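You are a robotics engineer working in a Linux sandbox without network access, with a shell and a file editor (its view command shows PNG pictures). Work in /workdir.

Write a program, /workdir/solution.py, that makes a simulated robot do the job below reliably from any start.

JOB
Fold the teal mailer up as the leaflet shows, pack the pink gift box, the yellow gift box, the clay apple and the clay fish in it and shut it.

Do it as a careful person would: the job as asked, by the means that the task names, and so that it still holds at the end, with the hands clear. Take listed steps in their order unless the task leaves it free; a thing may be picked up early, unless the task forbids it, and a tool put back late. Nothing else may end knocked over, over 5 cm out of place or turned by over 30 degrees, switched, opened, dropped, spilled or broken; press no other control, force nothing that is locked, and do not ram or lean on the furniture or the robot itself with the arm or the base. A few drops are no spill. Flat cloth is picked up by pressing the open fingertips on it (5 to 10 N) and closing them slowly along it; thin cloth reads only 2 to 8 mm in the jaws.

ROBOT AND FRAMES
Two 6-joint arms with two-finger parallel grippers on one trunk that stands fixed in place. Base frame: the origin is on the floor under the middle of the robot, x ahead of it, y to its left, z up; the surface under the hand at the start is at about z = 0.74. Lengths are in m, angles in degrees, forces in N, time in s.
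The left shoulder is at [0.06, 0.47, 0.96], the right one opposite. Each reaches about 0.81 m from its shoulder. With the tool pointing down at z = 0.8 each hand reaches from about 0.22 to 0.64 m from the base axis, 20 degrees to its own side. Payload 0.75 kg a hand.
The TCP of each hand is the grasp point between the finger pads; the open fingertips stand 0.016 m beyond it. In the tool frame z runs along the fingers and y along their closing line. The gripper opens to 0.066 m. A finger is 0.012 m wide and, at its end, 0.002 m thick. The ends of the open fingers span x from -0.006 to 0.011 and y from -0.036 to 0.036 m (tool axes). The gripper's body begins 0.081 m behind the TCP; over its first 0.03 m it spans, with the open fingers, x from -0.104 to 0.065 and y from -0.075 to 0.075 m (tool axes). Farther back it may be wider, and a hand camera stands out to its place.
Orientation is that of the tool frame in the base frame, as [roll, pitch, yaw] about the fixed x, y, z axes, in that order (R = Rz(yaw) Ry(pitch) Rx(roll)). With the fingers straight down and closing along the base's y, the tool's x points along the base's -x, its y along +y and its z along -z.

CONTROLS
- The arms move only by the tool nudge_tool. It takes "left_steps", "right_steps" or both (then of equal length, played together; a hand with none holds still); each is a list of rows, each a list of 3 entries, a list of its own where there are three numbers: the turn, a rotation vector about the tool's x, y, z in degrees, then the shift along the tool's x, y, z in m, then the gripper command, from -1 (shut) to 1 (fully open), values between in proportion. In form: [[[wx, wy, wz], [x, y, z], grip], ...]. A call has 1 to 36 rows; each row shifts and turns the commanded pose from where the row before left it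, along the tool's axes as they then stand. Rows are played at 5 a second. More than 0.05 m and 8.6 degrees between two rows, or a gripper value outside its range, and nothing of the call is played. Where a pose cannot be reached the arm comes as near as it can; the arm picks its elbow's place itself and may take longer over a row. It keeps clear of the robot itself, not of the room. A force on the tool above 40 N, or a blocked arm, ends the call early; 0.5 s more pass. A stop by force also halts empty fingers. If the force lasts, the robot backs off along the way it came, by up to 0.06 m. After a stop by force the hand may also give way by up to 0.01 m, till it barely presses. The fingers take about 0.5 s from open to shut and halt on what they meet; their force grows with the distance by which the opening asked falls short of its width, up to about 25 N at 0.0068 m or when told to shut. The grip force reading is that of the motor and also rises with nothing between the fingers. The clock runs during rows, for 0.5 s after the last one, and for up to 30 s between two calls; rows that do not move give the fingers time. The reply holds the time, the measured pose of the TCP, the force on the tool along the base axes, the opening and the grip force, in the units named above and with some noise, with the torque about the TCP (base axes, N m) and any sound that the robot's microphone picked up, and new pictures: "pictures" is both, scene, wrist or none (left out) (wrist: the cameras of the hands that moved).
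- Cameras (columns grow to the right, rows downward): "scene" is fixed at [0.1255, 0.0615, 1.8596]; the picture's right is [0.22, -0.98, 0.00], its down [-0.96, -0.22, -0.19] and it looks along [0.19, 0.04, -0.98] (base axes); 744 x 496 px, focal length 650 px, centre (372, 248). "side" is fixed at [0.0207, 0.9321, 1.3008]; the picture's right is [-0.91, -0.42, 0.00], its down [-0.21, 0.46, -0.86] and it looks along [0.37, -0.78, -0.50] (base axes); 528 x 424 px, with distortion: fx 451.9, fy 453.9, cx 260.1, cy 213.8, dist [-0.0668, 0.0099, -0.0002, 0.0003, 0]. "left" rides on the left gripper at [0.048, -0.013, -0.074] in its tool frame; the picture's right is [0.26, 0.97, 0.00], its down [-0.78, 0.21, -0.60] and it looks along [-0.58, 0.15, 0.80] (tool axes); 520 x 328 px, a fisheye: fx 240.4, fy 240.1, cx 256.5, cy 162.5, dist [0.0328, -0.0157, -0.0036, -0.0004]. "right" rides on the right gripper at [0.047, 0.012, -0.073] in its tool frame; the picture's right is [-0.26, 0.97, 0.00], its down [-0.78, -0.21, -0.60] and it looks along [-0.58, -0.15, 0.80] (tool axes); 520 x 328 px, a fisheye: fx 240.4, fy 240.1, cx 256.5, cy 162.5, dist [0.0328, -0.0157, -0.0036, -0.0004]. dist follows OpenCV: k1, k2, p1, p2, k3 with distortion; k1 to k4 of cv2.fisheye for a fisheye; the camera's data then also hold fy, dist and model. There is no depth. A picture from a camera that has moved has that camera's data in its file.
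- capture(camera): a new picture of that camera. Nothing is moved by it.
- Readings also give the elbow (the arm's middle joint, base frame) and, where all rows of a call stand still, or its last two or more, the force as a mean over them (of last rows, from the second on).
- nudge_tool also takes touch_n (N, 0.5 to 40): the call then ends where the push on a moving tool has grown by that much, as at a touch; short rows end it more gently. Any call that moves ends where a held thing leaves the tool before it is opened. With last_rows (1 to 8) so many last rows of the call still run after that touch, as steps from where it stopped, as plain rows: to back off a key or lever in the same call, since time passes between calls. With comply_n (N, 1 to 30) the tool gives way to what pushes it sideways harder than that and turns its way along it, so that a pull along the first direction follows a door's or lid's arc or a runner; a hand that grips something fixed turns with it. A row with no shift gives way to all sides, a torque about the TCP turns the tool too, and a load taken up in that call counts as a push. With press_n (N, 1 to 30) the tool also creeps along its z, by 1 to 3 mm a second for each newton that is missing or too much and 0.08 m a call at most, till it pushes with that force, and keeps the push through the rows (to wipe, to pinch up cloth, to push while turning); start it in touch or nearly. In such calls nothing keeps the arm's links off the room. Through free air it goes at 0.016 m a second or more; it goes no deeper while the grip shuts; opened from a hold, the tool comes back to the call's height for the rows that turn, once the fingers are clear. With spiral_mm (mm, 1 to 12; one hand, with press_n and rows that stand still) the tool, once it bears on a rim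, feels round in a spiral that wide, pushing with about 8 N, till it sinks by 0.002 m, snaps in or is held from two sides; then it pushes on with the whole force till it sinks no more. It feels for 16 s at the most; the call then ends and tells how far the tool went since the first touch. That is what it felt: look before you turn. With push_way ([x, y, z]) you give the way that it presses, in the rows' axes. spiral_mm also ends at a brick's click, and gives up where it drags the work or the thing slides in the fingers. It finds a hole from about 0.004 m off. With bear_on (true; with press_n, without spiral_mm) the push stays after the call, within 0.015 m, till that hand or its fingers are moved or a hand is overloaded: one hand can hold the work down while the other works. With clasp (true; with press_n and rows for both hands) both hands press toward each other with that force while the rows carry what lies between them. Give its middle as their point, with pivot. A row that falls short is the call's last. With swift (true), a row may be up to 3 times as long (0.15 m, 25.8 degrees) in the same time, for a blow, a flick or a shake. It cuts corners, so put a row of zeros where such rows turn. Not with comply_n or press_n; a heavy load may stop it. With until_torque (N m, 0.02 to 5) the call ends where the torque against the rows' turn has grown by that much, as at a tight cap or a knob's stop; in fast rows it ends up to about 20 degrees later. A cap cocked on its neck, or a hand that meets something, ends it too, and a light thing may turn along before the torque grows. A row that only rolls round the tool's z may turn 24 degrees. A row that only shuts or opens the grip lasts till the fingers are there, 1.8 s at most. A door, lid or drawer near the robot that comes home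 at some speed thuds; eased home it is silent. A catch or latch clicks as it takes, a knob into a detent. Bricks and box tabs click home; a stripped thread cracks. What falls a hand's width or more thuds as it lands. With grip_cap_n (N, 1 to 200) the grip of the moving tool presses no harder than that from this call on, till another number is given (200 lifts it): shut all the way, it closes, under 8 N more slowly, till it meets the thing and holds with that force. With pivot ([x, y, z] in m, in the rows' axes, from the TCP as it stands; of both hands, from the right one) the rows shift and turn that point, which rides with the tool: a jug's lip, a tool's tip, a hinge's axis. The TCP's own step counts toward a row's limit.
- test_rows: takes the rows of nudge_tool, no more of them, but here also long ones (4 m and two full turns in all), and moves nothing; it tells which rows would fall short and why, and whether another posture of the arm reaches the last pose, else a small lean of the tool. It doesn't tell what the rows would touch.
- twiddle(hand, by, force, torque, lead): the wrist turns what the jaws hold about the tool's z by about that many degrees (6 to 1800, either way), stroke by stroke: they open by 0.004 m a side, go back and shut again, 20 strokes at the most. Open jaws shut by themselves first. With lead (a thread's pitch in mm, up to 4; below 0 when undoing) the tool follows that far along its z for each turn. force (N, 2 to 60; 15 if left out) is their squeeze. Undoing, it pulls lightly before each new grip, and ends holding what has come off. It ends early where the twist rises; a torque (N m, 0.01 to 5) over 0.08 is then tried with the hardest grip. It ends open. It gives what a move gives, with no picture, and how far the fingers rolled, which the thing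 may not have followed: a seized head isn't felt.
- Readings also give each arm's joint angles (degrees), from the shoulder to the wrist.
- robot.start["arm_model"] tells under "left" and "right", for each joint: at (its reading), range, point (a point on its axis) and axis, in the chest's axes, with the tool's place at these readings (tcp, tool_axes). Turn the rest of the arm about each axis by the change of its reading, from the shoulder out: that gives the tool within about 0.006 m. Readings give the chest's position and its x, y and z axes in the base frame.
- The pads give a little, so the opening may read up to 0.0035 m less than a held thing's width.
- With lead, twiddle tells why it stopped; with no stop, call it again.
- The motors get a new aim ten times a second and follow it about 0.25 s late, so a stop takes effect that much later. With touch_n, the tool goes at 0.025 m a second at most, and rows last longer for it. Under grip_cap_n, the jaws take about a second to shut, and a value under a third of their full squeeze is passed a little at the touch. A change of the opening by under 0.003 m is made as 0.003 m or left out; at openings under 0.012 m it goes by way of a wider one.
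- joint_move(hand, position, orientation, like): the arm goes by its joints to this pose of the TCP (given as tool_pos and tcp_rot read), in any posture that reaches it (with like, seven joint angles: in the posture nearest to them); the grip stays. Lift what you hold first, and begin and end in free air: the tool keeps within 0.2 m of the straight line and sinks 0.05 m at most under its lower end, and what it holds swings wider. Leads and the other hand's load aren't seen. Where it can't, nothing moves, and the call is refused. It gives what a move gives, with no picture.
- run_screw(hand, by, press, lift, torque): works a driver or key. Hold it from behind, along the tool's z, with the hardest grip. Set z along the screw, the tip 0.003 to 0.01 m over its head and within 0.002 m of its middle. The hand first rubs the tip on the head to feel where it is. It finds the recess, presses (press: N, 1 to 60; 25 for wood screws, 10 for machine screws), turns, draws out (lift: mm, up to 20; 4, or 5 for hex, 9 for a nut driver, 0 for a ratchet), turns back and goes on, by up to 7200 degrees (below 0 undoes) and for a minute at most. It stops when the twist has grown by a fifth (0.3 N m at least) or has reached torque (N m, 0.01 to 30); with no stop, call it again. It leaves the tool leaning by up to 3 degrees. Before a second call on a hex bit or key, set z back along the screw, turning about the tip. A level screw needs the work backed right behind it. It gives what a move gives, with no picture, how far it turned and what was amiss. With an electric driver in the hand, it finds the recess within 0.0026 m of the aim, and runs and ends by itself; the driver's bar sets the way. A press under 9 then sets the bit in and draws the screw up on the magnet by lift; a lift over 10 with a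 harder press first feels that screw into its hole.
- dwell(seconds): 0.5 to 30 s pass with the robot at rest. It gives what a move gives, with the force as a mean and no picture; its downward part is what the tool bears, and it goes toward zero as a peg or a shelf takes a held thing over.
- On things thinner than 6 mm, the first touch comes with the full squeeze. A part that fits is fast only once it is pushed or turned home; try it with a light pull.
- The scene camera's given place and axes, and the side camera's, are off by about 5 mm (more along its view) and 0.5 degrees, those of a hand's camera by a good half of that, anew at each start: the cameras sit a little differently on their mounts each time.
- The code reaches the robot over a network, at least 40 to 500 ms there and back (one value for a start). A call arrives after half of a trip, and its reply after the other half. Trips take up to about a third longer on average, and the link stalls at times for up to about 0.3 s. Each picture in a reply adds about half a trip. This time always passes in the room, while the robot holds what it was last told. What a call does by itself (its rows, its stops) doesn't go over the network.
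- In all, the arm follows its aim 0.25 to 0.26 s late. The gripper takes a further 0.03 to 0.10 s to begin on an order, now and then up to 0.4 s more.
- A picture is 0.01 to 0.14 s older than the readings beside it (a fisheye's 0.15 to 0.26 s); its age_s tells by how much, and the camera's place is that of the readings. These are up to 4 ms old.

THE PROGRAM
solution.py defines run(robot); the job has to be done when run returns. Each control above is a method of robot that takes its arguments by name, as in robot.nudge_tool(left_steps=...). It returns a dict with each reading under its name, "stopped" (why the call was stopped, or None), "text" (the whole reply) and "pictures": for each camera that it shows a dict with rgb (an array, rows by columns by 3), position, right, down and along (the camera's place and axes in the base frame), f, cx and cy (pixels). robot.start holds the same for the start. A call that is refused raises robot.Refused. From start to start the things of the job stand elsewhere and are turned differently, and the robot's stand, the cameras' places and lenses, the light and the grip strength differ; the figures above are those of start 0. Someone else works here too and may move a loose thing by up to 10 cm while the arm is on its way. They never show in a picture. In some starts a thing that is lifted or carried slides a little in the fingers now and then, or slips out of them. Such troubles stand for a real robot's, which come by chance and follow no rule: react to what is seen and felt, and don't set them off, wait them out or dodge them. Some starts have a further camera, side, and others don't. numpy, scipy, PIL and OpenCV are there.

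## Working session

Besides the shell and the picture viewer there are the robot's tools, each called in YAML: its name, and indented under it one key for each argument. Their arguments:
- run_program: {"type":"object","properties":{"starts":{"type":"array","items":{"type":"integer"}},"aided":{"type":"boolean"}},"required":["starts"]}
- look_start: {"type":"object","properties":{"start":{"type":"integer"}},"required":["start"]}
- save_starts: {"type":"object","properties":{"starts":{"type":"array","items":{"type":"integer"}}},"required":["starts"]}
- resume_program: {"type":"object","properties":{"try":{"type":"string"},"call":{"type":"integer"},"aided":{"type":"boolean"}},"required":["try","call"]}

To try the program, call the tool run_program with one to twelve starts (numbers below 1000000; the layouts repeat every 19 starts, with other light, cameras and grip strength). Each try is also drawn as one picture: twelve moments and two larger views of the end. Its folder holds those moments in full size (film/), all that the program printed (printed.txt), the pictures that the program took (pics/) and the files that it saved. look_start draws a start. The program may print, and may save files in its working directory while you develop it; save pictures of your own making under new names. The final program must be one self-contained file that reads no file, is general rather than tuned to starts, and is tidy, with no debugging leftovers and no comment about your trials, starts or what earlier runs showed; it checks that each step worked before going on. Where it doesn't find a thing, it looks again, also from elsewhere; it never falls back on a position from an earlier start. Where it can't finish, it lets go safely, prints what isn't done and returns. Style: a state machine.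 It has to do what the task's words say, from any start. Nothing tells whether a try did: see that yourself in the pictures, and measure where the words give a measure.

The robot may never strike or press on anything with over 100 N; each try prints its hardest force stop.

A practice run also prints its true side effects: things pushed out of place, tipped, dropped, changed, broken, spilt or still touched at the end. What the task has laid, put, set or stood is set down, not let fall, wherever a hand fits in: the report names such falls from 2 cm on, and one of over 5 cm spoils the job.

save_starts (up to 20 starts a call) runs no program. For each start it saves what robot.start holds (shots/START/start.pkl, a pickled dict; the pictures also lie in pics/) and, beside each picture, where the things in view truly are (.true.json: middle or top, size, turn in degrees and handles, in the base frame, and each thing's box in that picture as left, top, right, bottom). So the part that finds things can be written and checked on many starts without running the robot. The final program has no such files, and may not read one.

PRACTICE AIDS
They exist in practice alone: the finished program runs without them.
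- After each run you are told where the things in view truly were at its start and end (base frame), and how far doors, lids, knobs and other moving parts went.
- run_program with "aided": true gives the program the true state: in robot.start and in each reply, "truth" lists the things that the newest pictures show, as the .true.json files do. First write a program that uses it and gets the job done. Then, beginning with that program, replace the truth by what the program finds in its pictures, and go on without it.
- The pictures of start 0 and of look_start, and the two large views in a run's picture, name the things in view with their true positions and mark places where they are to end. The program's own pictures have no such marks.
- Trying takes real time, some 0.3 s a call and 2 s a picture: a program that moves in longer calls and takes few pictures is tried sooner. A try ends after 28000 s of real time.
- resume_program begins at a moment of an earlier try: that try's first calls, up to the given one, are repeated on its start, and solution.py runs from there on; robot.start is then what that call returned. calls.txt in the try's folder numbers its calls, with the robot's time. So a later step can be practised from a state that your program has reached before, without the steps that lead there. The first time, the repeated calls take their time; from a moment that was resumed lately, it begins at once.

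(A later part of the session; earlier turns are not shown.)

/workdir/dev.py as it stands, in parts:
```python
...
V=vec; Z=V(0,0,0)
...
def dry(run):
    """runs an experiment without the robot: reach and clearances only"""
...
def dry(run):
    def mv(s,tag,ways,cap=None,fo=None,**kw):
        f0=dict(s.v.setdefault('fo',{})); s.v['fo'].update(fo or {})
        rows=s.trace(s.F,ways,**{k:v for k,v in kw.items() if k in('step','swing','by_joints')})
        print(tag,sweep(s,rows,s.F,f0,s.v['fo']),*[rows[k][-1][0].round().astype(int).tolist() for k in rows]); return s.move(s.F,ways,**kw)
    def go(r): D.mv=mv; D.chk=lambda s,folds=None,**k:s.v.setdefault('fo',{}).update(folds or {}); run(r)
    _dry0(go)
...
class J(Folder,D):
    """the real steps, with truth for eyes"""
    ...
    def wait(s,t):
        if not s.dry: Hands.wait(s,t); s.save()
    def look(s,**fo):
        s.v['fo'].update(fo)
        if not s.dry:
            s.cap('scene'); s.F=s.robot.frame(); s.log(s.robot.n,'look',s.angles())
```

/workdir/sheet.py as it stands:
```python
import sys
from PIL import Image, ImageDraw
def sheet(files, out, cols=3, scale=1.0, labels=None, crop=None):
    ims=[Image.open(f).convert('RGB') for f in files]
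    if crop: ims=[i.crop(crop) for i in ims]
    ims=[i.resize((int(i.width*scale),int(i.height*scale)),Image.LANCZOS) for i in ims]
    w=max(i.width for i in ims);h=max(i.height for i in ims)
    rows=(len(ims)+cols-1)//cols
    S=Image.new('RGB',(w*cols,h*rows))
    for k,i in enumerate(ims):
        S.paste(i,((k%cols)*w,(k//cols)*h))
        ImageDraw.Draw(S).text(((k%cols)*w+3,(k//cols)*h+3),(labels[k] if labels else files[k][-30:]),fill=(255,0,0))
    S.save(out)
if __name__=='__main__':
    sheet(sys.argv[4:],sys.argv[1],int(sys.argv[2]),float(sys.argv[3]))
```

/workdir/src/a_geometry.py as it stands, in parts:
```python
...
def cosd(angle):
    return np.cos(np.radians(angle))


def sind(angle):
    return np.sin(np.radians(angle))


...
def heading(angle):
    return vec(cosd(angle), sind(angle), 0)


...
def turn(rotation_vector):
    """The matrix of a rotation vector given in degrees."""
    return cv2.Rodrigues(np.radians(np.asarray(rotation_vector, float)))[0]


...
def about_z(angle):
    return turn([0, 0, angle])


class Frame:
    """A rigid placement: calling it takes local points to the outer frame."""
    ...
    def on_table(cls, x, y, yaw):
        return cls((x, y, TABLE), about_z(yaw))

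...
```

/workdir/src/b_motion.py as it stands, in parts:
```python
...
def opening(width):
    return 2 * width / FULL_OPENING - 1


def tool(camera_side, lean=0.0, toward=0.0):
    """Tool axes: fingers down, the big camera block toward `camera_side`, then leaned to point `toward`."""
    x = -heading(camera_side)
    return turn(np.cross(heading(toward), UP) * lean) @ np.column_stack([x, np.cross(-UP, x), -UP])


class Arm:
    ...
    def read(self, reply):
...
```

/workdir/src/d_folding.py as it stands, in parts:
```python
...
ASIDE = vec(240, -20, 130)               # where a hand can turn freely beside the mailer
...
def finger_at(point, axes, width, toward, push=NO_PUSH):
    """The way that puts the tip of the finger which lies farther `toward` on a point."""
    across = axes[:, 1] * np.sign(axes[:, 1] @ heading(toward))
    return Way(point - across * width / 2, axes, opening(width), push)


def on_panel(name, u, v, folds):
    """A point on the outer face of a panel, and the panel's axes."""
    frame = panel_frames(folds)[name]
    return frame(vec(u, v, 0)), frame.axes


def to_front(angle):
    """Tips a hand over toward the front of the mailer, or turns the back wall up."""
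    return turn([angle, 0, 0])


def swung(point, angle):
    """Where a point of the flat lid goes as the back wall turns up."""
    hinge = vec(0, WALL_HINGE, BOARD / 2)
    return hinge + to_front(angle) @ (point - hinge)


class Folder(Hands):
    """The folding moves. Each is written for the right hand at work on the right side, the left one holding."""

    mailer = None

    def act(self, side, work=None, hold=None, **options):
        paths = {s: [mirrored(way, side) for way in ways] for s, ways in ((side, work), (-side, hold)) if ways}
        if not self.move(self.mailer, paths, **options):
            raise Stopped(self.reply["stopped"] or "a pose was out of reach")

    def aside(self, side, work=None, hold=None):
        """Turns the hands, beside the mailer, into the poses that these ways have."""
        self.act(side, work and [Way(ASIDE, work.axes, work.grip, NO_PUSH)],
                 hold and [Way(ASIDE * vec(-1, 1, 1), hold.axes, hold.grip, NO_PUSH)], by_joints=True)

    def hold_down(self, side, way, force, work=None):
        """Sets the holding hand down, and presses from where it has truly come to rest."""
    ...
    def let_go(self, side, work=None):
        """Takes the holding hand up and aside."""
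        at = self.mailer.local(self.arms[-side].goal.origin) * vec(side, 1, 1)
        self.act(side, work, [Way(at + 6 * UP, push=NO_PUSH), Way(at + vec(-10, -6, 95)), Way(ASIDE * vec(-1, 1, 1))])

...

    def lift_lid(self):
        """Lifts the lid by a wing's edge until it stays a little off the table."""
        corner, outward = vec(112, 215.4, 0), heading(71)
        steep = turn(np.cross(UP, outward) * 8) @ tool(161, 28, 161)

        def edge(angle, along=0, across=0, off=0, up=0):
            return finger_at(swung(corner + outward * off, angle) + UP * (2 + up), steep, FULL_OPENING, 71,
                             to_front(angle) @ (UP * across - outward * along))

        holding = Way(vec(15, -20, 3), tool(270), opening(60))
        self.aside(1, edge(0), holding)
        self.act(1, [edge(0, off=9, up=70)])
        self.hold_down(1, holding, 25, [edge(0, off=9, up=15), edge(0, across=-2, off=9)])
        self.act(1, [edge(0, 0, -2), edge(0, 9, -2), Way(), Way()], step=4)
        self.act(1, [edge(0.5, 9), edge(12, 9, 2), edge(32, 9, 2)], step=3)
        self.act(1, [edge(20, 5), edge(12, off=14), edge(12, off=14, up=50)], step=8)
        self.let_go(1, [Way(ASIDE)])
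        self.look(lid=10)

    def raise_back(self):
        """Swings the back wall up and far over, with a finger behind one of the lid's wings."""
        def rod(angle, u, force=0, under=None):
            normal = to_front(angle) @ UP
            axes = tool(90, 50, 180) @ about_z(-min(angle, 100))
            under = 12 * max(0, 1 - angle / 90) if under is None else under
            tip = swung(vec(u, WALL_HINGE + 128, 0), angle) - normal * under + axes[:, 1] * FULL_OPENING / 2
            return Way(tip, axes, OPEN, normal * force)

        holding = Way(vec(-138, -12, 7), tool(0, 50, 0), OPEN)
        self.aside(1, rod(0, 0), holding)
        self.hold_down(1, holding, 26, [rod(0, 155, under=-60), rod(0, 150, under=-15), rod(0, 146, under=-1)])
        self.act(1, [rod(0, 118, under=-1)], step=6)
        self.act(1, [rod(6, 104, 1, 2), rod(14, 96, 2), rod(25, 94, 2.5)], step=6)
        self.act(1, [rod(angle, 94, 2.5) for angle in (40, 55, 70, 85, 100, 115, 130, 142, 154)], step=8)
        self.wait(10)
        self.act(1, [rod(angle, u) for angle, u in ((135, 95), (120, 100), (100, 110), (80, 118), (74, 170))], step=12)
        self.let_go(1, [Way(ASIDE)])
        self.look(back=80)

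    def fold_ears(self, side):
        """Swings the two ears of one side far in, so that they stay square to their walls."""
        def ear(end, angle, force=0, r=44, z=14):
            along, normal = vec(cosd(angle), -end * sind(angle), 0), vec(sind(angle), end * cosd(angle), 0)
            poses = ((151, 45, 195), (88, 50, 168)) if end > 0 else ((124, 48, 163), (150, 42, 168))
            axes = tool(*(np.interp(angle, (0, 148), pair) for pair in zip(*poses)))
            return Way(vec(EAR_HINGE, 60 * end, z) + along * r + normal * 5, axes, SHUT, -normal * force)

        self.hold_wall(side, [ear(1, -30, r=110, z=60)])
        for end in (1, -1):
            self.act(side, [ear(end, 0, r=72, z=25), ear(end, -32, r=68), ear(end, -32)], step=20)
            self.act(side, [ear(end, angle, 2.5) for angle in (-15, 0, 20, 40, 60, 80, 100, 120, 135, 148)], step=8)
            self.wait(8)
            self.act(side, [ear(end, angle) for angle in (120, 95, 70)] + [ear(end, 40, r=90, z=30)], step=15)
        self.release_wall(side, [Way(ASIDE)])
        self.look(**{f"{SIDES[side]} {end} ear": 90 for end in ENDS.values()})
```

```bash
cd /workdir; python3 - <<'E'
p='src/d_folding.py'; s=open(p).read()
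a=s.index("    def lift_lid"); b=s.index("    def fold_ears")
s=s[:a]+'''    def lift_lid(self):
        """Lifts the lid by a wing's edge until a finger fits under it, and swings it up with that finger."""
        corner, outward = vec(112, 215.4, 0), heading(71)
        steep = turn(np.cross(UP, outward) * 8) @ tool(161, 28, 161)

        def edge(angle, along=0, across=0, off=0, up=0):
            return finger_at(swung(corner + outward * off, angle) + UP * (2 + up), steep, FULL_OPENING, 71,
                             to_front(angle) @ (UP * across - outward * along))

        holding = Way(vec(5, -20, 3), tool(270), opening(60))
        self.aside(1, edge(0), holding)
        self.act(1, [edge(0, off=9, up=70)])
        self.hold_down(1, holding, 25, [edge(0, off=9, up=15), edge(0, across=-2, off=9)])
        self.act(1, [edge(0, 0, -2), edge(0, 9, -2), Way(), Way()], step=4)
        self.act(1, [edge(0.5, 9), edge(12, 9, 2), edge(32, 9, 2)], step=3)
        self.act(1, [edge(20, 5), edge(12, off=14), edge(12, off=14, up=50)], step=8)
        self.act(1, [behind_wing(0, 155, under=-60)], by_joints=True)
        self.act(1, [behind_wing(0, 150, under=-15), behind_wing(0, 146, under=-1)], step=15)
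        self.act(1, [behind_wing(0, 118, under=-1), behind_wing(6, 104, 1, 2), behind_wing(14, 96, 2)], step=6)
        self.act(1, [behind_wing(angle, u, 2.5) for angle, u in ((25, 94), (40, 96), (55, 102), (70, 108), (88, 112))],
                 step=8)
        self.act(1, [behind_wing(angle, u) for angle, u in ((70, 112), (50, 115), (35, 170))], step=14)
        self.let_go(1, [Way(ASIDE)])
        self.look(back=32, lid=12)

    def raise_back(self):
        """Bends the back wall far over, with a finger behind one of the lid's wings, so that it stays upright."""
        holding = Way(vec(-138, -12, 7), tool(0, 50, 0), OPEN)
        self.aside(1, behind_wing(25, 0), holding)
        self.hold_down(1, holding, 28, [behind_wing(25, 170), behind_wing(25, 105)])
        self.act(1, [behind_wing(angle, 94, 2.5) for angle in (45, 60, 75, 90, 105, 120, 132, 143, 154)], step=8)
        self.wait(10)
        self.act(1, [behind_wing(angle, u) for angle, u in ((135, 95), (120, 100), (100, 110), (80, 118), (74, 170))],
                 step=12)
        self.let_go(1, [Way(ASIDE)])
        self.look(back=80)

'''+s[b:]
s=s.replace('''class Folder(Hands):''','''def behind_wing(angle, u, force=0, under=None):
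    """The way that lays one finger behind the wing, with the back wall turned up by `angle`."""
    normal = to_front(angle) @ UP
    axes = tool(90, 50, 180) @ about_z(-min(angle, 100))
    under = 12 * max(0, 1 - angle / 90) if under is None else under
    tip = swung(vec(u, WALL_HINGE + 128, 0), angle) - normal * under + axes[:, 1] * FULL_OPENING / 2
    return Way(tip, axes, OPEN, normal * force)


class Folder(Hands):''')
open(p,'w').write(s)
E
cat > solution.py <<'E'
import sys; sys.path.insert(0,'/workdir')
from dev import *
def run(robot):
    d=J(robot,14,('043',114)); d.snap=True; d.F=Frame.on_table(378,-3,-93); s=-1; nm=SIDES[s]; self=d
    d.v['fo']={'front':90,'lid':12,'back':77,**{f'{a} {b} ear':88 for a in('left','right') for b in('front','back')}}
    def fo(o,t,i): return {nm+' outer':o,nm+' top':t,nm+' inner':i}
    def on(o,t,i,dd): return on_panel('right inner',INNER_HINGE+dd,-3,{'right outer':o,'right top':t,'right inner':i})
    steep=tool(90,8,180)
    def end(chord,along=0,across=0,off=0,up=0):
        c,n=vec(cosd(chord),0,sind(chord)),vec(-sind(chord),0,cosd(chord))
        return finger_at(vec(OUTER_HINGE,-3,up)+c*(INNER_END-OUTER_HINGE+off),steep,66,0,n*across-c*along)
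    def under(o,t,i,dd,F,lean,w=66):
        p,A_=on(o,t,i,dd); return finger_at(p-A_[:,2],tool(90,lean,180),w,0,A_[:,2]*F)
    self.act(s,[Way(ASIDE)])
    self.aside(s,end(0))
    self.act(s,[end(0,off=10,up=15),end(0,0,-2,10)],step=20)
    self.act(s,[end(0,0,-2),end(0,8,-2),Way(),Way()],step=4)
    self.act(s,[end(.5,8),end(10,8,1.6),end(20,8,1.6)],step=3,fo=fo(0,25,18))
    self.act(s,[end(12,3),end(6,off=8),end(0,off=20,up=20)],step=8,fo=fo(0,12,4))
    flat=lambda u,z:finger_at(vec(u,-3,z),tool(90,42,180),66,0)
    self.act(s,[flat(232,20),flat(224,2)],step=15)
    self.act(s,[flat(197,2),under(8,20,10,28,2,42)],step=5,fo=fo(8,20,10))
    self.act(s,[under(o,20,10,22,2,l) for o,l in((20,42),(32,42),(45,42),(60,45),(75,48))],step=6,fo=fo(75,20,10))
    self.act(s,[under(90,22,12,16,6,50)],step=5,fo=fo(90,22,12))
    self.act(s,[under(90,45,15,14,8,50)],step=3,fo=fo(90,45,15))
    self.act(s,[under(90,68,15,13,9,50)],step=3,fo=fo(90,68,15))
    self.act(s,[under(90,90,15,13,10,45)],step=3,fo=fo(90,90,15))
    self.act(s,[under(90,90,35,15,10,30)],step=3,fo=fo(90,90,35),cap='left scene side')
if __name__=='__main__': dry(run)
E
./dr 220
```

```text
run:14 R.fin+1/F:-5@0 [6] [16, 7, 132, 74, 42, -88]
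aside:61 R.fin+1/F:-5@0 [29] [33, 12, 110, 9, 55, 25]
run:16 R.fin+1/F:-5@0 [9] [37, 33, 105, 11, 38, 26]
run:17 R.fin+1/F:-5@0 L.fin+1/li:-1@5 [7] [38, 33, 104, 10, 39, 27]
run:18 R.fin+1/F:-5@0 L.fin+1/li:-1@0 [17] [39, 28, 102, 9, 45, 30]
run:19 R.fin+1/F:-5@0 [8] [36, 29, 107, 10, 40, 25]
run:21 R.fin+1/F:-5@0 [8] [21, 32, 118, 73, 42, -44]
run:22 R.fin+1/F:-5@0 L.fin+1/li:-4@13 [14] [27, 29, 115, 71, 40, -34]
run:23 R.fin+1/F:-5@0 L.fin+1/li:-4@0 [20] [35, 26, 108, 71, 42, -23]
run:24 R.fin+1/F:-5@0 [6] [37, 28, 106, 76, 41, -25]
run:25 R.fin+1/F:-5@0 [5] [37, 30, 105, 77, 41, -26]
run:26 R.fin+1/F:-5@0 [4] [38, 31, 105, 78, 40, -27]
run:27 R.fin+1/F:-5@0 L.fin+1/li:-0@4 [5] [40, 32, 102, 69, 37, -18]
run:28 R.fin+1/F:-5@0 L.fin+1/li:-1@3 L.d405/T:6@5 [6] [45, 34, 93, 37, 38, 15]
```

resume_program:
  try: "043_start14"
  call: 114
  aided: true

```text
start 14: the program ran to its end; ended at 362 s after 29 calls; force stops 0; side effects: mailer front is still touched; mailer left inner is still touched; picture: runs/044_start14/film.png
truly, at the start (base frame, m): teal mailer middle [0.339, 0.064, 0.741], turned -83.0 degrees; pink gift box middle [0.525, -0.199, 0.749], turned 72.0 degrees; teal mailer inside top [0.343, 0.064, 0.743], turned -83.0 degrees; yellow gift box middle [0.371, -0.387, 0.749], turned -4.0 degrees; clay apple middle [0.308, 0.327, 0.749], turned -77.0 degrees; clay fish middle [0.536, 0.374, 0.75], turned 1.0 degrees; teal mailer left back ear middle [0.413, 0.189, 0.741], turned to 0.0 degrees (shut 90.0, open 0.0); teal mailer left inner wall middle [0.318, 0.251, 0.741], turned to 0.0 degrees (shut 90.0, open 0.0); teal mailer left wall top middle [0.321, 0.219, 0.741], turned to 0.0 degrees (shut 90.0, open 0.0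); teal mailer left outer wall middle [0.325, 0.186, 0.741], turned to -0.0 degrees (shut 90.0, open 0.0); teal mailer left lid wing middle [0.503, 0.187, 0.741], turned to 0.0 degrees (shut 90.0, open 0.0); teal mailer right front ear middle [0.266, -0.062, 0.741], turned to -0.0 degrees (shut 90.0, open 0.0); teal mailer right outer wall middle [0.353, -0.059, 0.741], turned to -0.0 degrees (shut 90.0, open 0.0); teal mailer right wall top middle [0.357, -0.091, 0.741], turned to 0.0 degrees (shut 90.0, open 0.0); teal mailer back wall middle [0.427, 0.074, 0.741], turned to -0.0 degrees (shut 90.0, open 0.0); teal mailer right inner wall middle [0.36, -0.123, 0.741], turned to 0.0 degrees (shut 90.0, open 0.0)
truly, at the end (base frame, m): teal mailer middle [0.379, -0.005, 0.741], turned -94.0 degrees; pink gift box middle [0.525, -0.199, 0.749], turned 72.0 degrees; teal mailer inside top [0.383, -0.005, 0.743], turned -94.0 degrees; yellow gift box middle [0.371, -0.387, 0.749], turned -4.0 degrees; clay apple middle [0.308, 0.327, 0.749], turned -77.0 degrees; clay fish middle [0.536, 0.374, 0.75], turned 1.0 degrees; teal mailer left wall top middle [0.385, 0.085, 0.802], turned to 69.2 degrees (shut 90.0, open 0.0); teal mailer left inner wall middle [0.383, 0.058, 0.786], turned to 55.0 degrees (shut 90.0, open 0.0); teal mailer front wall middle [0.32, -0.001, 0.771], turned to 89.8 degrees (shut 90.0, open 0.0); teal mailer right front ear middle [0.34, -0.094, 0.77], turned to 84.7 degrees (shut 90.0, open 0.0); teal mailer left outer wall middle [0.385, 0.088, 0.771], turned to 90.4 degrees (shut 90.0, open 0.0); teal mailer left front ear middle [0.352, 0.087, 0.77], turned to 90.6 degrees (shut 90.0, open 0.0); teal mailer left back ear middle [0.423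, 0.08, 0.774], turned to 95.2 degrees (shut 90.0, open 0.0); teal mailer left lid wing middle [0.454, 0.094, 0.858], turned to 0.0 degrees (shut 90.0, open 0.0); teal mailer lid middle [0.446, -0.009, 0.857], turned to 11.1 degrees (shut 90.0, open 0.0); teal mailer right outer wall middle [0.37, -0.127, 0.742], turned to 0.1 degrees (shut 90.0, open 0.0)
truly, parts that move: teal mailer left back ear turns from 90 (shut) to 0 (open) degrees: 0 at the start, -5.7 to 148.2 on the way, 95.2 at the end; teal mailer left inner wall turns from 90 (shut) to 0 (open) degrees: 0 at the start, 0 to 56.9 on the way, 55 at the end; teal mailer left wall top turns from 90 (shut) to 0 (open) degrees: 0 at the start, 0 to 70.8 on the way, 69.2 at the end; teal mailer left outer wall turns from 90 (shut) to 0 (open) degrees: -0 at the start, -0.1 to 90.7 on the way, 90.4 at the end; teal mailer left lid wing turns from 90 (shut) to 0 (open) degrees: 0 at the start, 0 to 0 on the way, 0 at the end; teal mailer right front ear turns from 90 (shut) to 0 (open) degrees: -0 at the start, -6.9 to 142.7 on the way, 84.7 at the end; teal mailer right outer wall turns from 90 (shut) to 0 (open) degrees: -0 at the start, -0 to 0.1 on the way, 0.1 at the end; teal mailer right wall top turns from 90 (shut) to 0 (open) degrees: 0 at the start, 0 to 0.1 on the way, 0.1 at the end
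```

```bash
cd /workdir; ./lg "" 200 | grep -E '\||look|STOP|runs|Err|hold_wall'; ./pv left 3 1 "" -0 2>/dev/null; r=$(ls -d runs/* | tail -1); cd $r/pics; python3 /workdir/sheet.py /workdir/view/left.png 3 1 $(ls *_left.png | tail -8) $(ls *_side.png | tail -1)
```

```text
/workdir/runs/044_start14
115 run:14 L[-238,-18,133] e[2,2,3] F[1,2,0] w0 | M[378,-3,742] y-93 t0 K=77 F=90 lfe=86 L=11 rbe=90 rfe=85  
118 run:16 L[-194,-3,6] e[-1,0,1] F[-4,-6,2] w64 | M[378,-3,742] y-93 t0 F=90 lbe=88 lfe=86 lt=1 rbe=90 rfe=85  
120 run:17 L[-182,0,6] e[1,3,1] F[-5,3,2] w66 | M[378,-4,742] y-94 t0 F=90 lbe=88 lfe=86 lt=1 rbe=89 rfe=85  
122 run:18 L[-171,-1,50] e[5,2,3] F[-7,-1,0] w65 | M[379,-4,742] y-94 t0 F=90 lbe=88 lfe=86 li=12 lo=10 lt=13 rbe=89 rfe=85  
124 run:19 L[-202,0,26] e[1,3,2] F[-1,-1,-1] w64 | M[379,-4,742] y-94 t0 F=90 lbe=88 lfe=86 li=1 rbe=89 rfe=85  
126 run:21 L[-198,-1,24] e[1,2,0] F[0,-1,-2] w64 | M[379,-4,742] y-94 t0 F=90 lbe=88 lfe=86 li=1 rbe=89 rfe=85  
128 run:22 L[-157,0,52] e[0,3,2] F[-3,-2,-1] w64 | M[379,-5,742] y-94 t0 F=90 lbe=88 lfe=85 li=8 lo=16 lt=9 rbe=89 rfe=85  
130 run:23 L[-82,-5,110] e[0,-2,-1] F[-1,0,-1] w64 | M[379,-5,742] y-94 t0 F=90 lbe=88 lfe=89 li=4 lo=80 lt=5 rbe=89 rfe=85  
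132 run:24 L[-65,-3,103] e[-2,0,-4] F[-5,-2,0] w64 | M[379,-5,741] y-94 t0 F=90 lbe=91 lfe=94 li=8 lo=91 lt=14 rbe=89 rfe=85  
134 run:25 L[-55,-3,97] e[1,0,-3] F[0,3,2] w65 | M[379,-5,741] y-94 t0 F=90 lbe=95 lfe=93 li=9 lo=90 lt=54 L=11 rfe=85  
136 run:26 L[-53,-2,90] e[0,1,-2] F[0,1,6] w65 | M[379,-5,741] y-94 t0 F=90 lbe=99 lfe=91 li=21 lo=90 lt=71 L=11 rfe=85  
138 run:27 L[-51,-2,86] e[-1,1,3] F[-2,-5,12] w64 | M[379,-5,741] y-94 t0 F=90 lbe=99 lfe=97 li=39 lo=91 lt=67 L=11 rfe=85  
140 run:28 L[-47,-2,76] e[-3,1,6] F[-1,-5,16] w64 | M[379,-5,741] y-94 t0 F=90 lbe=95 lfe=91 li=55 lo=90 lt=69 L=11 rfe=85  
```

View /workdir/view/left.png

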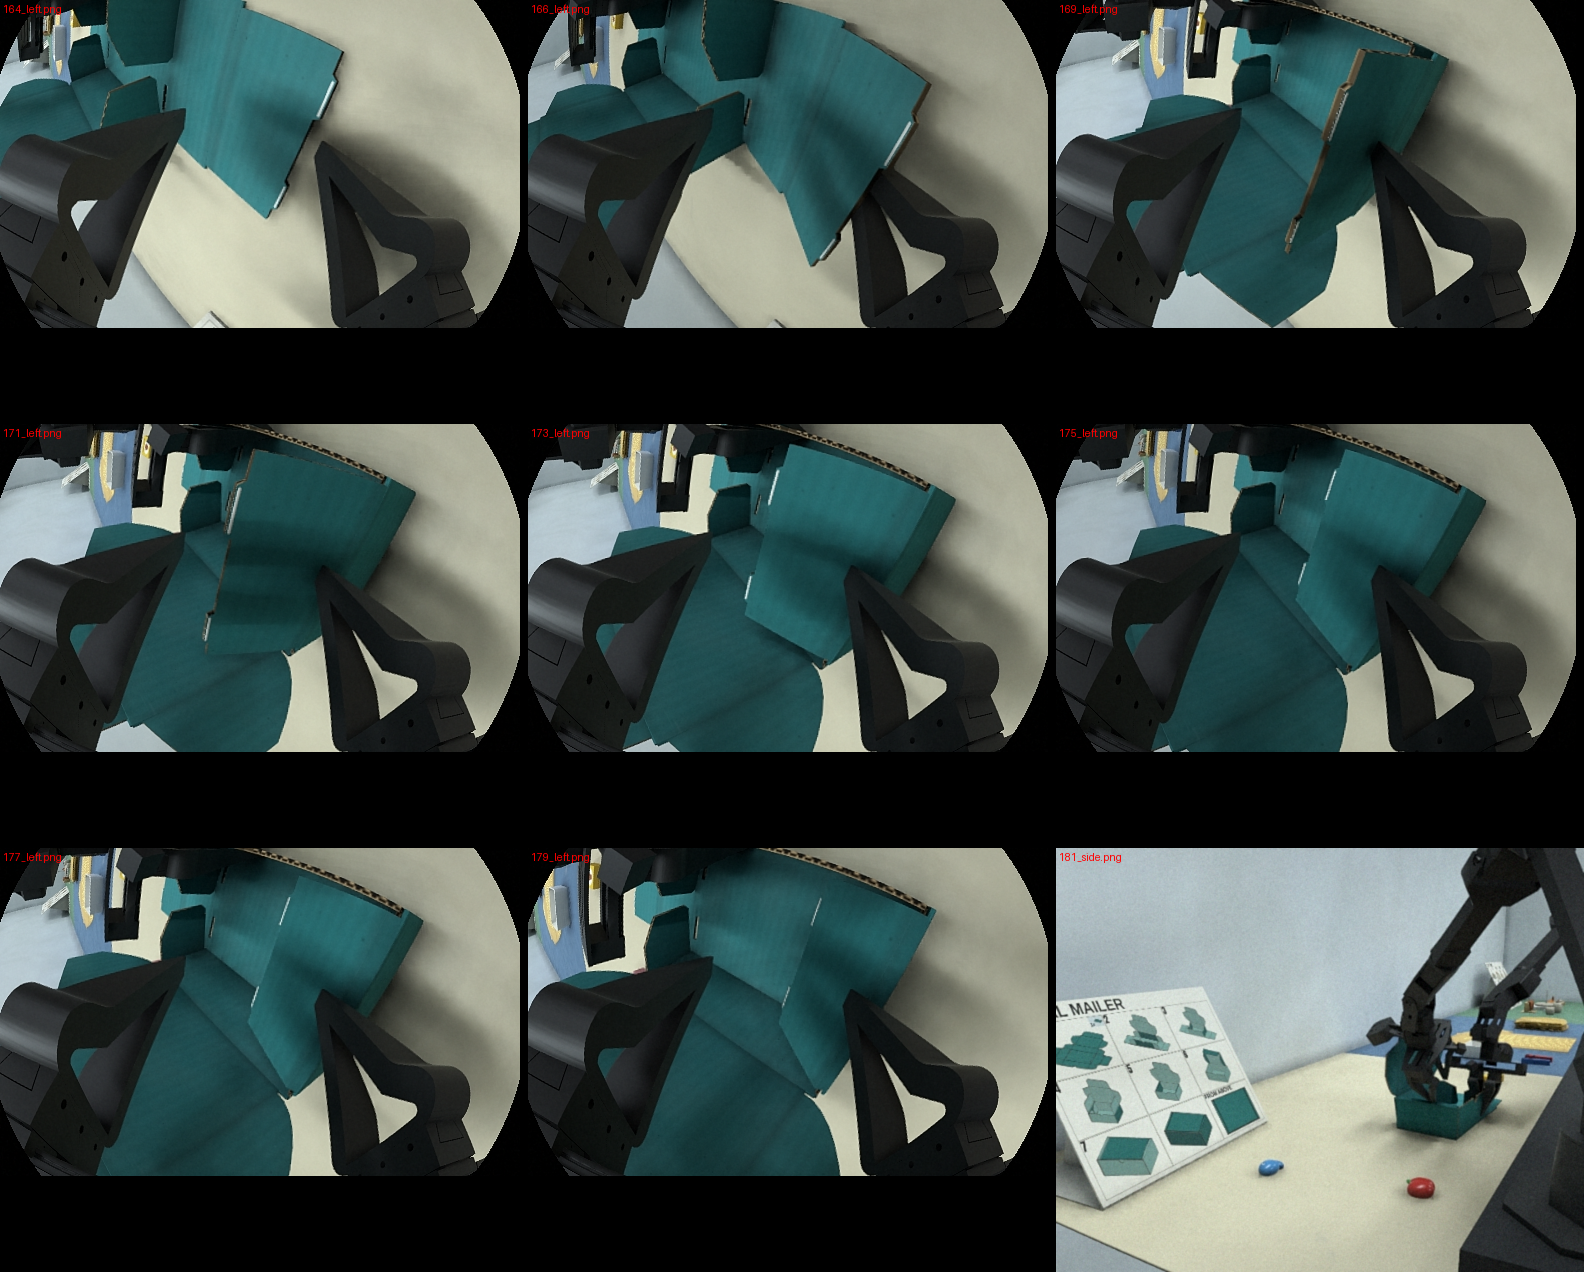

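```bash
cd /workdir
cat > solution.py <<'E'
import sys; sys.path.insert(0,'/workdir')
from dev import *
def run(robot):
    d=J(robot,14,('044',140)); d.snap=True; d.F=Frame.on_table(379,-5,-94); s=-1; nm=SIDES[s]; self=d
    d.v['fo']={'front':90,'lid':12,'back':77,**{f'{a} {b} ear':88 for a in('left','right') for b in('front','back')}}
    def fo(o,t,i): return {nm+' outer':o,nm+' top':t,nm+' inner':i}
    d.v['fo'].update(fo(90,70,55))
    def on(o,t,i,dd): return on_panel('right inner',INNER_HINGE+dd,-3,{'right outer':o,'right top':t,'right inner':i})
    def under(o,t,i,dd,F,lean,w=66):
        p,A_=on(o,t,i,dd); return finger_at(p-A_[:,2],tool(90,lean,180),w,0,A_[:,2]*F)
    def over(o,t,i,dd,F,lean,w=None):
        p,A_=on(o,t,i,dd); p=p-A_[:,2]+V(1,0,0)
        return finger_at(p,to_front(20)@tool(270,lean,180),w or 99-p[0],180,A_[:,2]*F)
    self.act(s,[under(90,60,30,18,0,40),under(75,45,25,18,0,45),under(40,35,20,18,0,45),Way(ASIDE)],step=12,fo=fo(55,40,30))
    self.aside(s,over(40,40,30,20,0,15,45))
    self.act(s,[Way(V(185,-3,95)),over(40,40,30,20,0,15,45)],step=20)
    self.act(s,[over(60,42,32,20,1,15,45),over(75,45,35,20,3,15,45),over(90,55,40,20,5,15,40)],step=6,fo=fo(90,55,40))
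    self.act(s,[over(90,75,45,20,8,12),over(90,80,55,24,8,6)],step=3,fo=fo(90,75,60))
    self.act(s,[over(90,85,65,32,6,0)],step=3,fo=fo(90,75,75))
    self.act(s,[over(90,90,72,38,5,0)],step=3,fo=fo(90,75,87))
    self.act(s,[over(90,90,80,38,4,0)],step=3,fo=fo(90,75,95))
    self.act(s,[Way(V(90,-3,24),grip=SHUT,push=Z),Way(),Way(),Way(),Way()],cap='left side',fo=fo(90,90,90))
    self.act(s,[Way(grip=opening(40)),Way(),Way(),Way(V(90,-25,90))],cap='left side scene')
if __name__=='__main__': dry(run)
E
./dr 220
```

```text
run:14 R.fin+1/F:-5@0 L.fin+1/li:-3@0 [22] [14, 14, 122, 60, 54, -31]
aside:61 R.fin+1/F:-5@0 [31] [35, 2, 128, 7, 26, -157]
run:16 R.fin+1/F:-5@0 [8] [45, 21, 117, -4, 17, -139]
run:17 R.fin+1/F:-5@0 L.fin+1/li:-0@12 [15] [52, 28, 105, -11, 23, -126]
run:18 R.fin+1/F:-5@0 L.fin+1/li:-1@7 [8] [56, 33, 98, -21, 34, -113]
run:19 R.fin+1/F:-5@0 L.fin+1/li:-1@0 R.fish/hand:5@4 [5] [57, 36, 93, -25, 41, -109]
run:20 R.fin+1/F:-5@0 L.fin+1/li:-1@4 R.fish/hand:5@4 [5] [57, 37, 94, -25, 40, -108]
run:21 R.fin+1/F:-5@0 L.fin+1/li:-1@1 R.fish/hand:5@0 [3] [57, 37, 94, -26, 39, -108]
run:22 L.fin+1/li:-6@3 L.fin-1/lo:-5@2 R.fin+1/F:-5@0 R.fish/hand:7@0 [6] [57, 37, 95, -26, 39, -108]
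run:23 L.fin+1/li:-5@0 L.fin-1/lo:-5@0 R.fin+1/F:-5@0 [7] [59, 27, 97, -23, 47, -110]
```

resume_program:
  try: "044_start14"
  call: 140
  aided: true

```text
start 14: the program ran to its end; ended at 398 s after 22 calls; force stops 0; side effects: mailer front is still touched; picture: runs/045_start14/film.png
truly, at the start (base frame, m): teal mailer middle [0.339, 0.064, 0.741], turned -83.0 degrees; pink gift box middle [0.525, -0.199, 0.749], turned 72.0 degrees; teal mailer inside top [0.343, 0.064, 0.743], turned -83.0 degrees; yellow gift box middle [0.371, -0.387, 0.749], turned -4.0 degrees; clay apple middle [0.308, 0.327, 0.749], turned -77.0 degrees; clay fish middle [0.536, 0.374, 0.75], turned 1.0 degrees; teal mailer left back ear middle [0.413, 0.189, 0.741], turned to 0.0 degrees (shut 90.0, open 0.0); teal mailer left inner wall middle [0.318, 0.251, 0.741], turned to 0.0 degrees (shut 90.0, open 0.0); teal mailer left wall top middle [0.321, 0.219, 0.741], turned to 0.0 degrees (shut 90.0, open 0.0); teal mailer left outer wall middle [0.325, 0.186, 0.741], turned to -0.0 degrees (shut 90.0, open 0.0); teal mailer left lid wing middle [0.503, 0.187, 0.741], turned to 0.0 degrees (shut 90.0, open 0.0); teal mailer right front ear middle [0.266, -0.062, 0.741], turned to -0.0 degrees (shut 90.0, open 0.0); teal mailer right outer wall middle [0.353, -0.059, 0.741], turned to -0.0 degrees (shut 90.0, open 0.0); teal mailer right wall top middle [0.357, -0.091, 0.741], turned to 0.0 degrees (shut 90.0, open 0.0); teal mailer back wall middle [0.427, 0.074, 0.741], turned to -0.0 degrees (shut 90.0, open 0.0); teal mailer right inner wall middle [0.36, -0.123, 0.741], turned to 0.0 degrees (shut 90.0, open 0.0)
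truly, at the end (base frame, m): teal mailer middle [0.379, -0.004, 0.742], turned -94.0 degrees; pink gift box middle [0.525, -0.199, 0.749], turned 72.0 degrees; teal mailer inside top [0.383, -0.004, 0.743], turned -94.0 degrees; yellow gift box middle [0.371, -0.387, 0.749], turned -4.0 degrees; clay apple middle [0.308, 0.327, 0.749], turned -77.0 degrees; clay fish middle [0.536, 0.374, 0.75], turned 1.0 degrees; teal mailer front wall middle [0.32, 0.0, 0.771], turned to 89.8 degrees (shut 90.0, open 0.0); teal mailer left inner wall middle [0.385, 0.099, 0.806], turned to 67.0 degrees (shut 90.0, open 0.0); teal mailer right front ear middle [0.34, -0.094, 0.77], turned to 84.7 degrees (shut 90.0, open 0.0); teal mailer left wall top middle [0.387, 0.126, 0.791], turned to 37.5 degrees (shut 90.0, open 0.0); teal mailer left front ear middle [0.352, 0.09, 0.77], turned to 86.7 degrees (shut 90.0, open 0.0); teal mailer left outer wall middle [0.386, 0.108, 0.765], turned to 51.8 degrees (shut 90.0, open 0.0); teal mailer left lid wing middle [0.449, 0.096, 0.858], turned to 0.0 degrees (shut 90.0, open 0.0); teal mailer left back ear middle [0.422, 0.085, 0.773], turned to 87.3 degrees (shut 90.0, open 0.0); teal mailer right outer wall middle [0.371, -0.127, 0.742], turned to 0.1 degrees (shut 90.0, open 0.0); teal mailer right back ear middle [0.41, -0.096, 0.773], turned to 89.4 degrees (shut 90.0, open 0.0)
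truly, parts that move: teal mailer left back ear turns from 90 (shut) to 0 (open) degrees: 0 at the start, 0 to 99.3 on the way, 87.3 at the end; teal mailer left inner wall turns from 90 (shut) to 0 (open) degrees: 0 at the start, 0 to 115.5 on the way, 67 at the end; teal mailer left wall top turns from 90 (shut) to 0 (open) degrees: 0 at the start, 0 to 70.8 on the way, 37.5 at the end; teal mailer left outer wall turns from 90 (shut) to 0 (open) degrees: -0 at the start, -0 to 90.7 on the way, 51.8 at the end; teal mailer left lid wing turns from 90 (shut) to 0 (open) degrees: 0 at the start, 0 to 0 on the way, 0 at the end; teal mailer right front ear turns from 90 (shut) to 0 (open) degrees: -0 at the start, -0 to 84.7 on the way, 84.7 at the end; teal mailer right outer wall turns from 90 (shut) to 0 (open) degrees: -0 at the start, -0 to 0.1 on the way, 0.1 at the end; teal mailer right wall top turns from 90 (shut) to 0 (open) degrees: 0 at the start, 0 to 0.1 on the way, 0.1 at the end
```

```bash
cd /workdir; cat > pl <<'E'
#!/bin/bash
# pl cam n [extra cams]: sheet of the last n pictures of cam in the last run
r=$(ls -d /workdir/runs/* | tail -1); cd $r/pics; c=$1; n=$2; shift 2
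python3 /workdir/sheet.py /workdir/view/p.png 3 1 $(ls *_$c.png | tail -$n) $(for e in "$@"; do ls *_$e.png | tail -1; done)
E
chmod +x pl; ./lg "" 240 | grep -E '\||look|STOP|runs|Err'; ./pl left 8 side
```

```text
/workdir/runs/045_start14
141 run:14 L[-239,-18,132] e[1,2,2] F[0,-1,0] w66 | M[380,-6,741] y-95 t0 K=79 F=90 lfe=87 li=27 lt=37 rbe=89 rfe=85  
144 run:16 L[-159,0,61] e[-2,1,0] F[-2,-1,-2] w44 | M[380,-6,741] y-95 t0 F=90 lbe=88 lfe=87 li=27 lo=51 lt=37 rbe=89 rfe=85  
146 run:17 L[-91,1,57] e[-4,2,-4] F[2,2,2] w41 | M[380,-6,741] y-95 t0 F=90 lbe=96 lfe=90 li=42 lo=90 lt=67 rbe=89 rfe=85  
148 run:18 L[-91,2,42] e[-7,4,-3] F[-1,-3,2] w31 | M[380,-6,742] y-95 t0 F=90 lbe=89 lfe=89 li=91 lo=88 lt=64 rbe=89 rfe=85  
150 run:19 L[-92,2,32] e[-8,5,-3] F[2,-1,0] w30 | M[380,-6,742] y-95 t0 F=90 lbe=89 lfe=90 li=102 lo=89 lt=63 rbe=89 rfe=85  
152 run:20 L[-91,3,23] e[-5,6,-2] F[6,2,0] w25 | M[380,-6,741] y-95 t0 F=90 lbe=89 lfe=90 li=107 lo=89 lt=63 rbe=89 rfe=85  
154 run:21 L[-92,2,21] e[-3,5,-2] F[4,2,-1] w20 | M[380,-5,741] y-95 t0 F=90 lbe=90 lfe=90 li=111 lo=90 lt=64 rbe=89 rfe=85  
156 run:22 L[-91,0,21] e[-1,3,-3] F[0,2,0] w8 | M[379,-4,742] y-94 t0 F=90 lbe=90 lfe=90 li=116 lo=90 lt=64 rbe=89 rfe=85  
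159 run:23 L[-88,-24,92] e[2,1,2] F[3,1,0] w40 | M[379,-4,742] y-94 t0 F=90 lbe=87 lfe=87 li=67 lo=52 lt=38 rbe=89 rfe=85  
```

View /workdir/view/p.png

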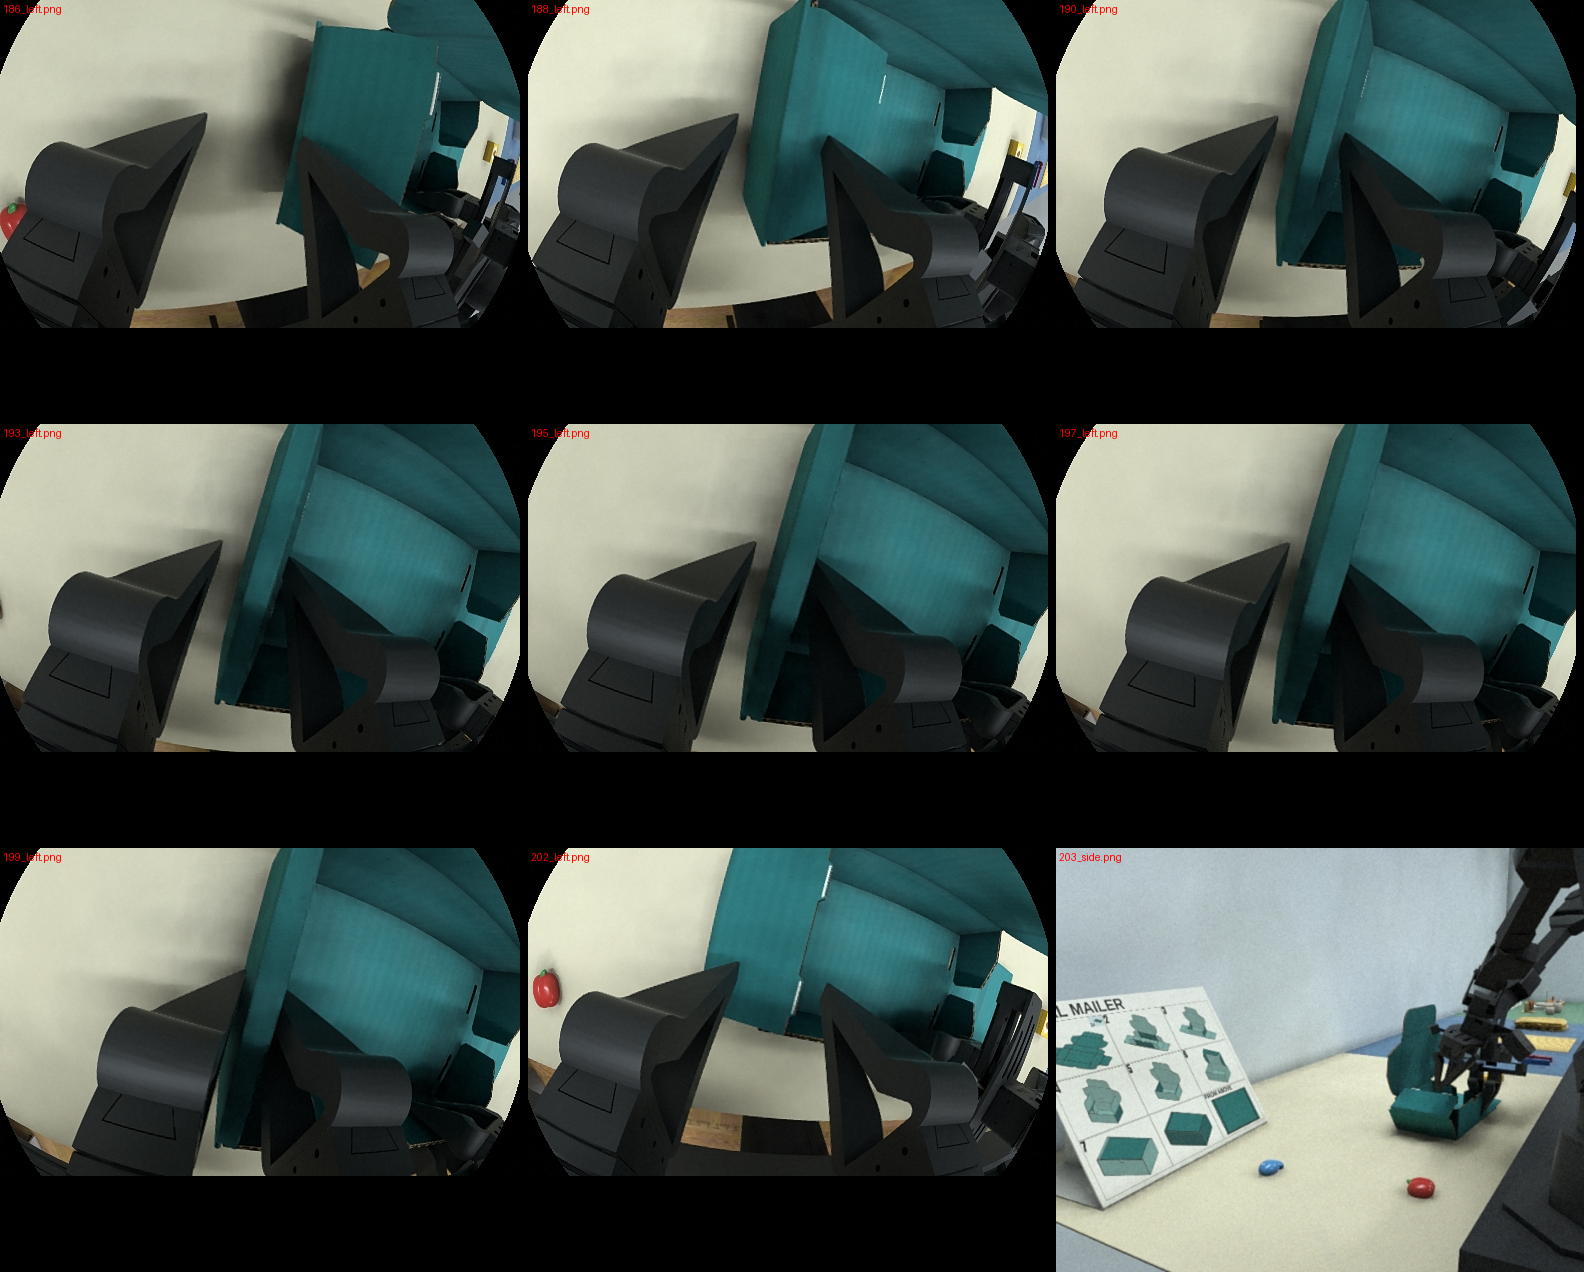

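```bash
cd /workdir; cat > solution.py <<'E'
import sys; sys.path.insert(0,'/workdir')
from dev import *
def run(robot):
    d=J(robot,14,('045',156)); d.snap=True; d.F=Frame.on_table(379,-4,-94); s=-1; nm=SIDES[s]; self=d
    a=d.arms[s]; a.aim=a.joints+a.offsets
    for F in (10,20,30):
        self.act(s,[Way(push=-F*UP),Way(),Way(),Way()],cap='left scene')
    self.act(s,[Way(push=Z),Way(grip=opening(20)),Way(),Way(),Way()],cap='left scene')
if __name__=='__main__': dry(run)
E
./dr 220 | head -3
```

```text
run:7 L.fin-1/lo:-5@0 L.fin+1/li:-5@4 R.fin+1/F:-5@0 [5] [57, 37, 94, -26, 39, -108]
run:7 L.fin-1/lo:-5@0 L.fin+1/li:-5@4 R.fin+1/F:-5@0 [5] [57, 37, 94, -26, 39, -108]
run:7 L.fin-1/lo:-5@0 L.fin+1/li:-5@4 R.fin+1/F:-5@0 [5] [57, 37, 94, -26, 39, -108]
```

resume_program:
  try: "045_start14"
  call: 156
  aided: true

```text
start 14: the program ran to its end; ended at 405 s after 12 calls; force stops 0; side effects: mailer front is still touched; mailer left inner is still touched; picture: runs/046_start14/film.png
truly, at the start (base frame, m): teal mailer middle [0.339, 0.064, 0.741], turned -83.0 degrees; pink gift box middle [0.525, -0.199, 0.749], turned 72.0 degrees; teal mailer inside top [0.343, 0.064, 0.743], turned -83.0 degrees; yellow gift box middle [0.371, -0.387, 0.749], turned -4.0 degrees; clay apple middle [0.308, 0.327, 0.749], turned -77.0 degrees; clay fish middle [0.536, 0.374, 0.75], turned 1.0 degrees; teal mailer left back ear middle [0.413, 0.189, 0.741], turned to 0.0 degrees (shut 90.0, open 0.0); teal mailer left inner wall middle [0.318, 0.251, 0.741], turned to 0.0 degrees (shut 90.0, open 0.0); teal mailer left wall top middle [0.321, 0.219, 0.741], turned to 0.0 degrees (shut 90.0, open 0.0); teal mailer left outer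 wall middle [0.325, 0.186, 0.741], turned to -0.0 degrees (shut 90.0, open 0.0); teal mailer left lid wing middle [0.503, 0.187, 0.741], turned to 0.0 degrees (shut 90.0, open 0.0); teal mailer right front ear middle [0.266, -0.062, 0.741], turned to -0.0 degrees (shut 90.0, open 0.0); teal mailer right outer wall middle [0.353, -0.059, 0.741], turned to -0.0 degrees (shut 90.0, open 0.0); teal mailer right wall top middle [0.357, -0.091, 0.741], turned to 0.0 degrees (shut 90.0, open 0.0); teal mailer back wall middle [0.427, 0.074, 0.741], turned to -0.0 degrees (shut 90.0, open 0.0); teal mailer right inner wall middle [0.36, -0.123, 0.741], turned to 0.0 degrees (shut 90.0, open 0.0)
truly, at the end (base frame, m): teal mailer middle [0.379, -0.004, 0.742], turned -94.0 degrees; pink gift box middle [0.525, -0.199, 0.749], turned 72.0 degrees; teal mailer inside top [0.383, -0.004, 0.743], turned -94.0 degrees; yellow gift box middle [0.371, -0.387, 0.749], turned -4.0 degrees; clay apple middle [0.308, 0.327, 0.749], turned -77.0 degrees; clay fish middle [0.536, 0.374, 0.75], turned 1.0 degrees; teal mailer left outer wall middle [0.385, 0.09, 0.771], turned to 89.6 degrees (shut 90.0, open 0.0); teal mailer left inner wall middle [0.384, 0.079, 0.775], turned to 110.0 degrees (shut 90.0, open 0.0); teal mailer left wall top middle [0.385, 0.087, 0.802], turned to 61.3 degrees (shut 90.0, open 0.0); teal mailer left back ear middle [0.421, 0.084, 0.773], turned to 89.5 degrees (shut 90.0, open 0.0); teal mailer front wall middle [0.32, 0.0, 0.771], turned to 89.9 degrees (shut 90.0, open 0.0); teal mailer right front ear middle [0.34, -0.094, 0.77], turned to 84.7 degrees (shut 90.0, open 0.0); teal mailer right outer wall middle [0.371, -0.127, 0.742], turned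 to 0.1 degrees (shut 90.0, open 0.0); teal mailer right back ear middle [0.41, -0.096, 0.773], turned to 89.4 degrees (shut 90.0, open 0.0); teal mailer left lid wing middle [0.449, 0.096, 0.858], turned to 0.0 degrees (shut 90.0, open 0.0); teal mailer back wall middle [0.442, -0.008, 0.771], turned to 82.5 degrees (shut 90.0, open 0.0)
truly, parts that move: teal mailer left back ear turns from 90 (shut) to 0 (open) degrees: 0 at the start, 0 to 96.2 on the way, 89.5 at the end; teal mailer left inner wall turns from 90 (shut) to 0 (open) degrees: 0 at the start, 0 to 115.5 on the way, 110 at the end; teal mailer left wall top turns from 90 (shut) to 0 (open) degrees: 0 at the start, 0 to 67.4 on the way, 61.3 at the end; teal mailer left outer wall turns from 90 (shut) to 0 (open) degrees: -0 at the start, -0 to 90.4 on the way, 89.6 at the end; teal mailer left lid wing turns from 90 (shut) to 0 (open) degrees: 0 at the start, 0 to 0 on the way, 0 at the end; teal mailer right front ear turns from 90 (shut) to 0 (open) degrees: -0 at the start, -0 to 84.7 on the way, 84.7 at the end; teal mailer right outer wall turns from 90 (shut) to 0 (open) degrees: -0 at the start, -0 to 0.1 on the way, 0.1 at the end; teal mailer right wall top turns from 90 (shut) to 0 (open) degrees: 0 at the start, 0 to 0.1 on the way, 0.1 at the end
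```

```bash
cd /workdir; ./lg "" 300
```

```text
/workdir/runs/046_start14
157 run:7 L[-90,0,21] e[0,0,0] F[-5,-2,6] w8 | M[379,-4,741] y-94 t0 K=82 F=90 lbe=90 li=115 lo=90 lt=64 rbe=89 rfe=85  
160 run:7 L[-90,0,21] e[-1,0,0] F[-2,-2,18] w8 | M[379,-4,741] y-94 t0 K=82 F=90 lbe=90 li=115 lo=90 lt=64 rbe=89 rfe=85  
163 run:7 L[-91,0,21] e[-1,0,0] F[1,0,25] w8 | M[379,-4,741] y-94 t0 K=83 F=90 lbe=90 li=115 lo=90 lt=65 rbe=89 rfe=85  
166 run:8 L[-89,0,20] e[0,-1,-1] F[3,2,-3] w20 | M[379,-4,742] y-94 t0 K=82 F=90 lbe=90 li=110 lo=90 lt=61 rbe=89 rfe=85  
```

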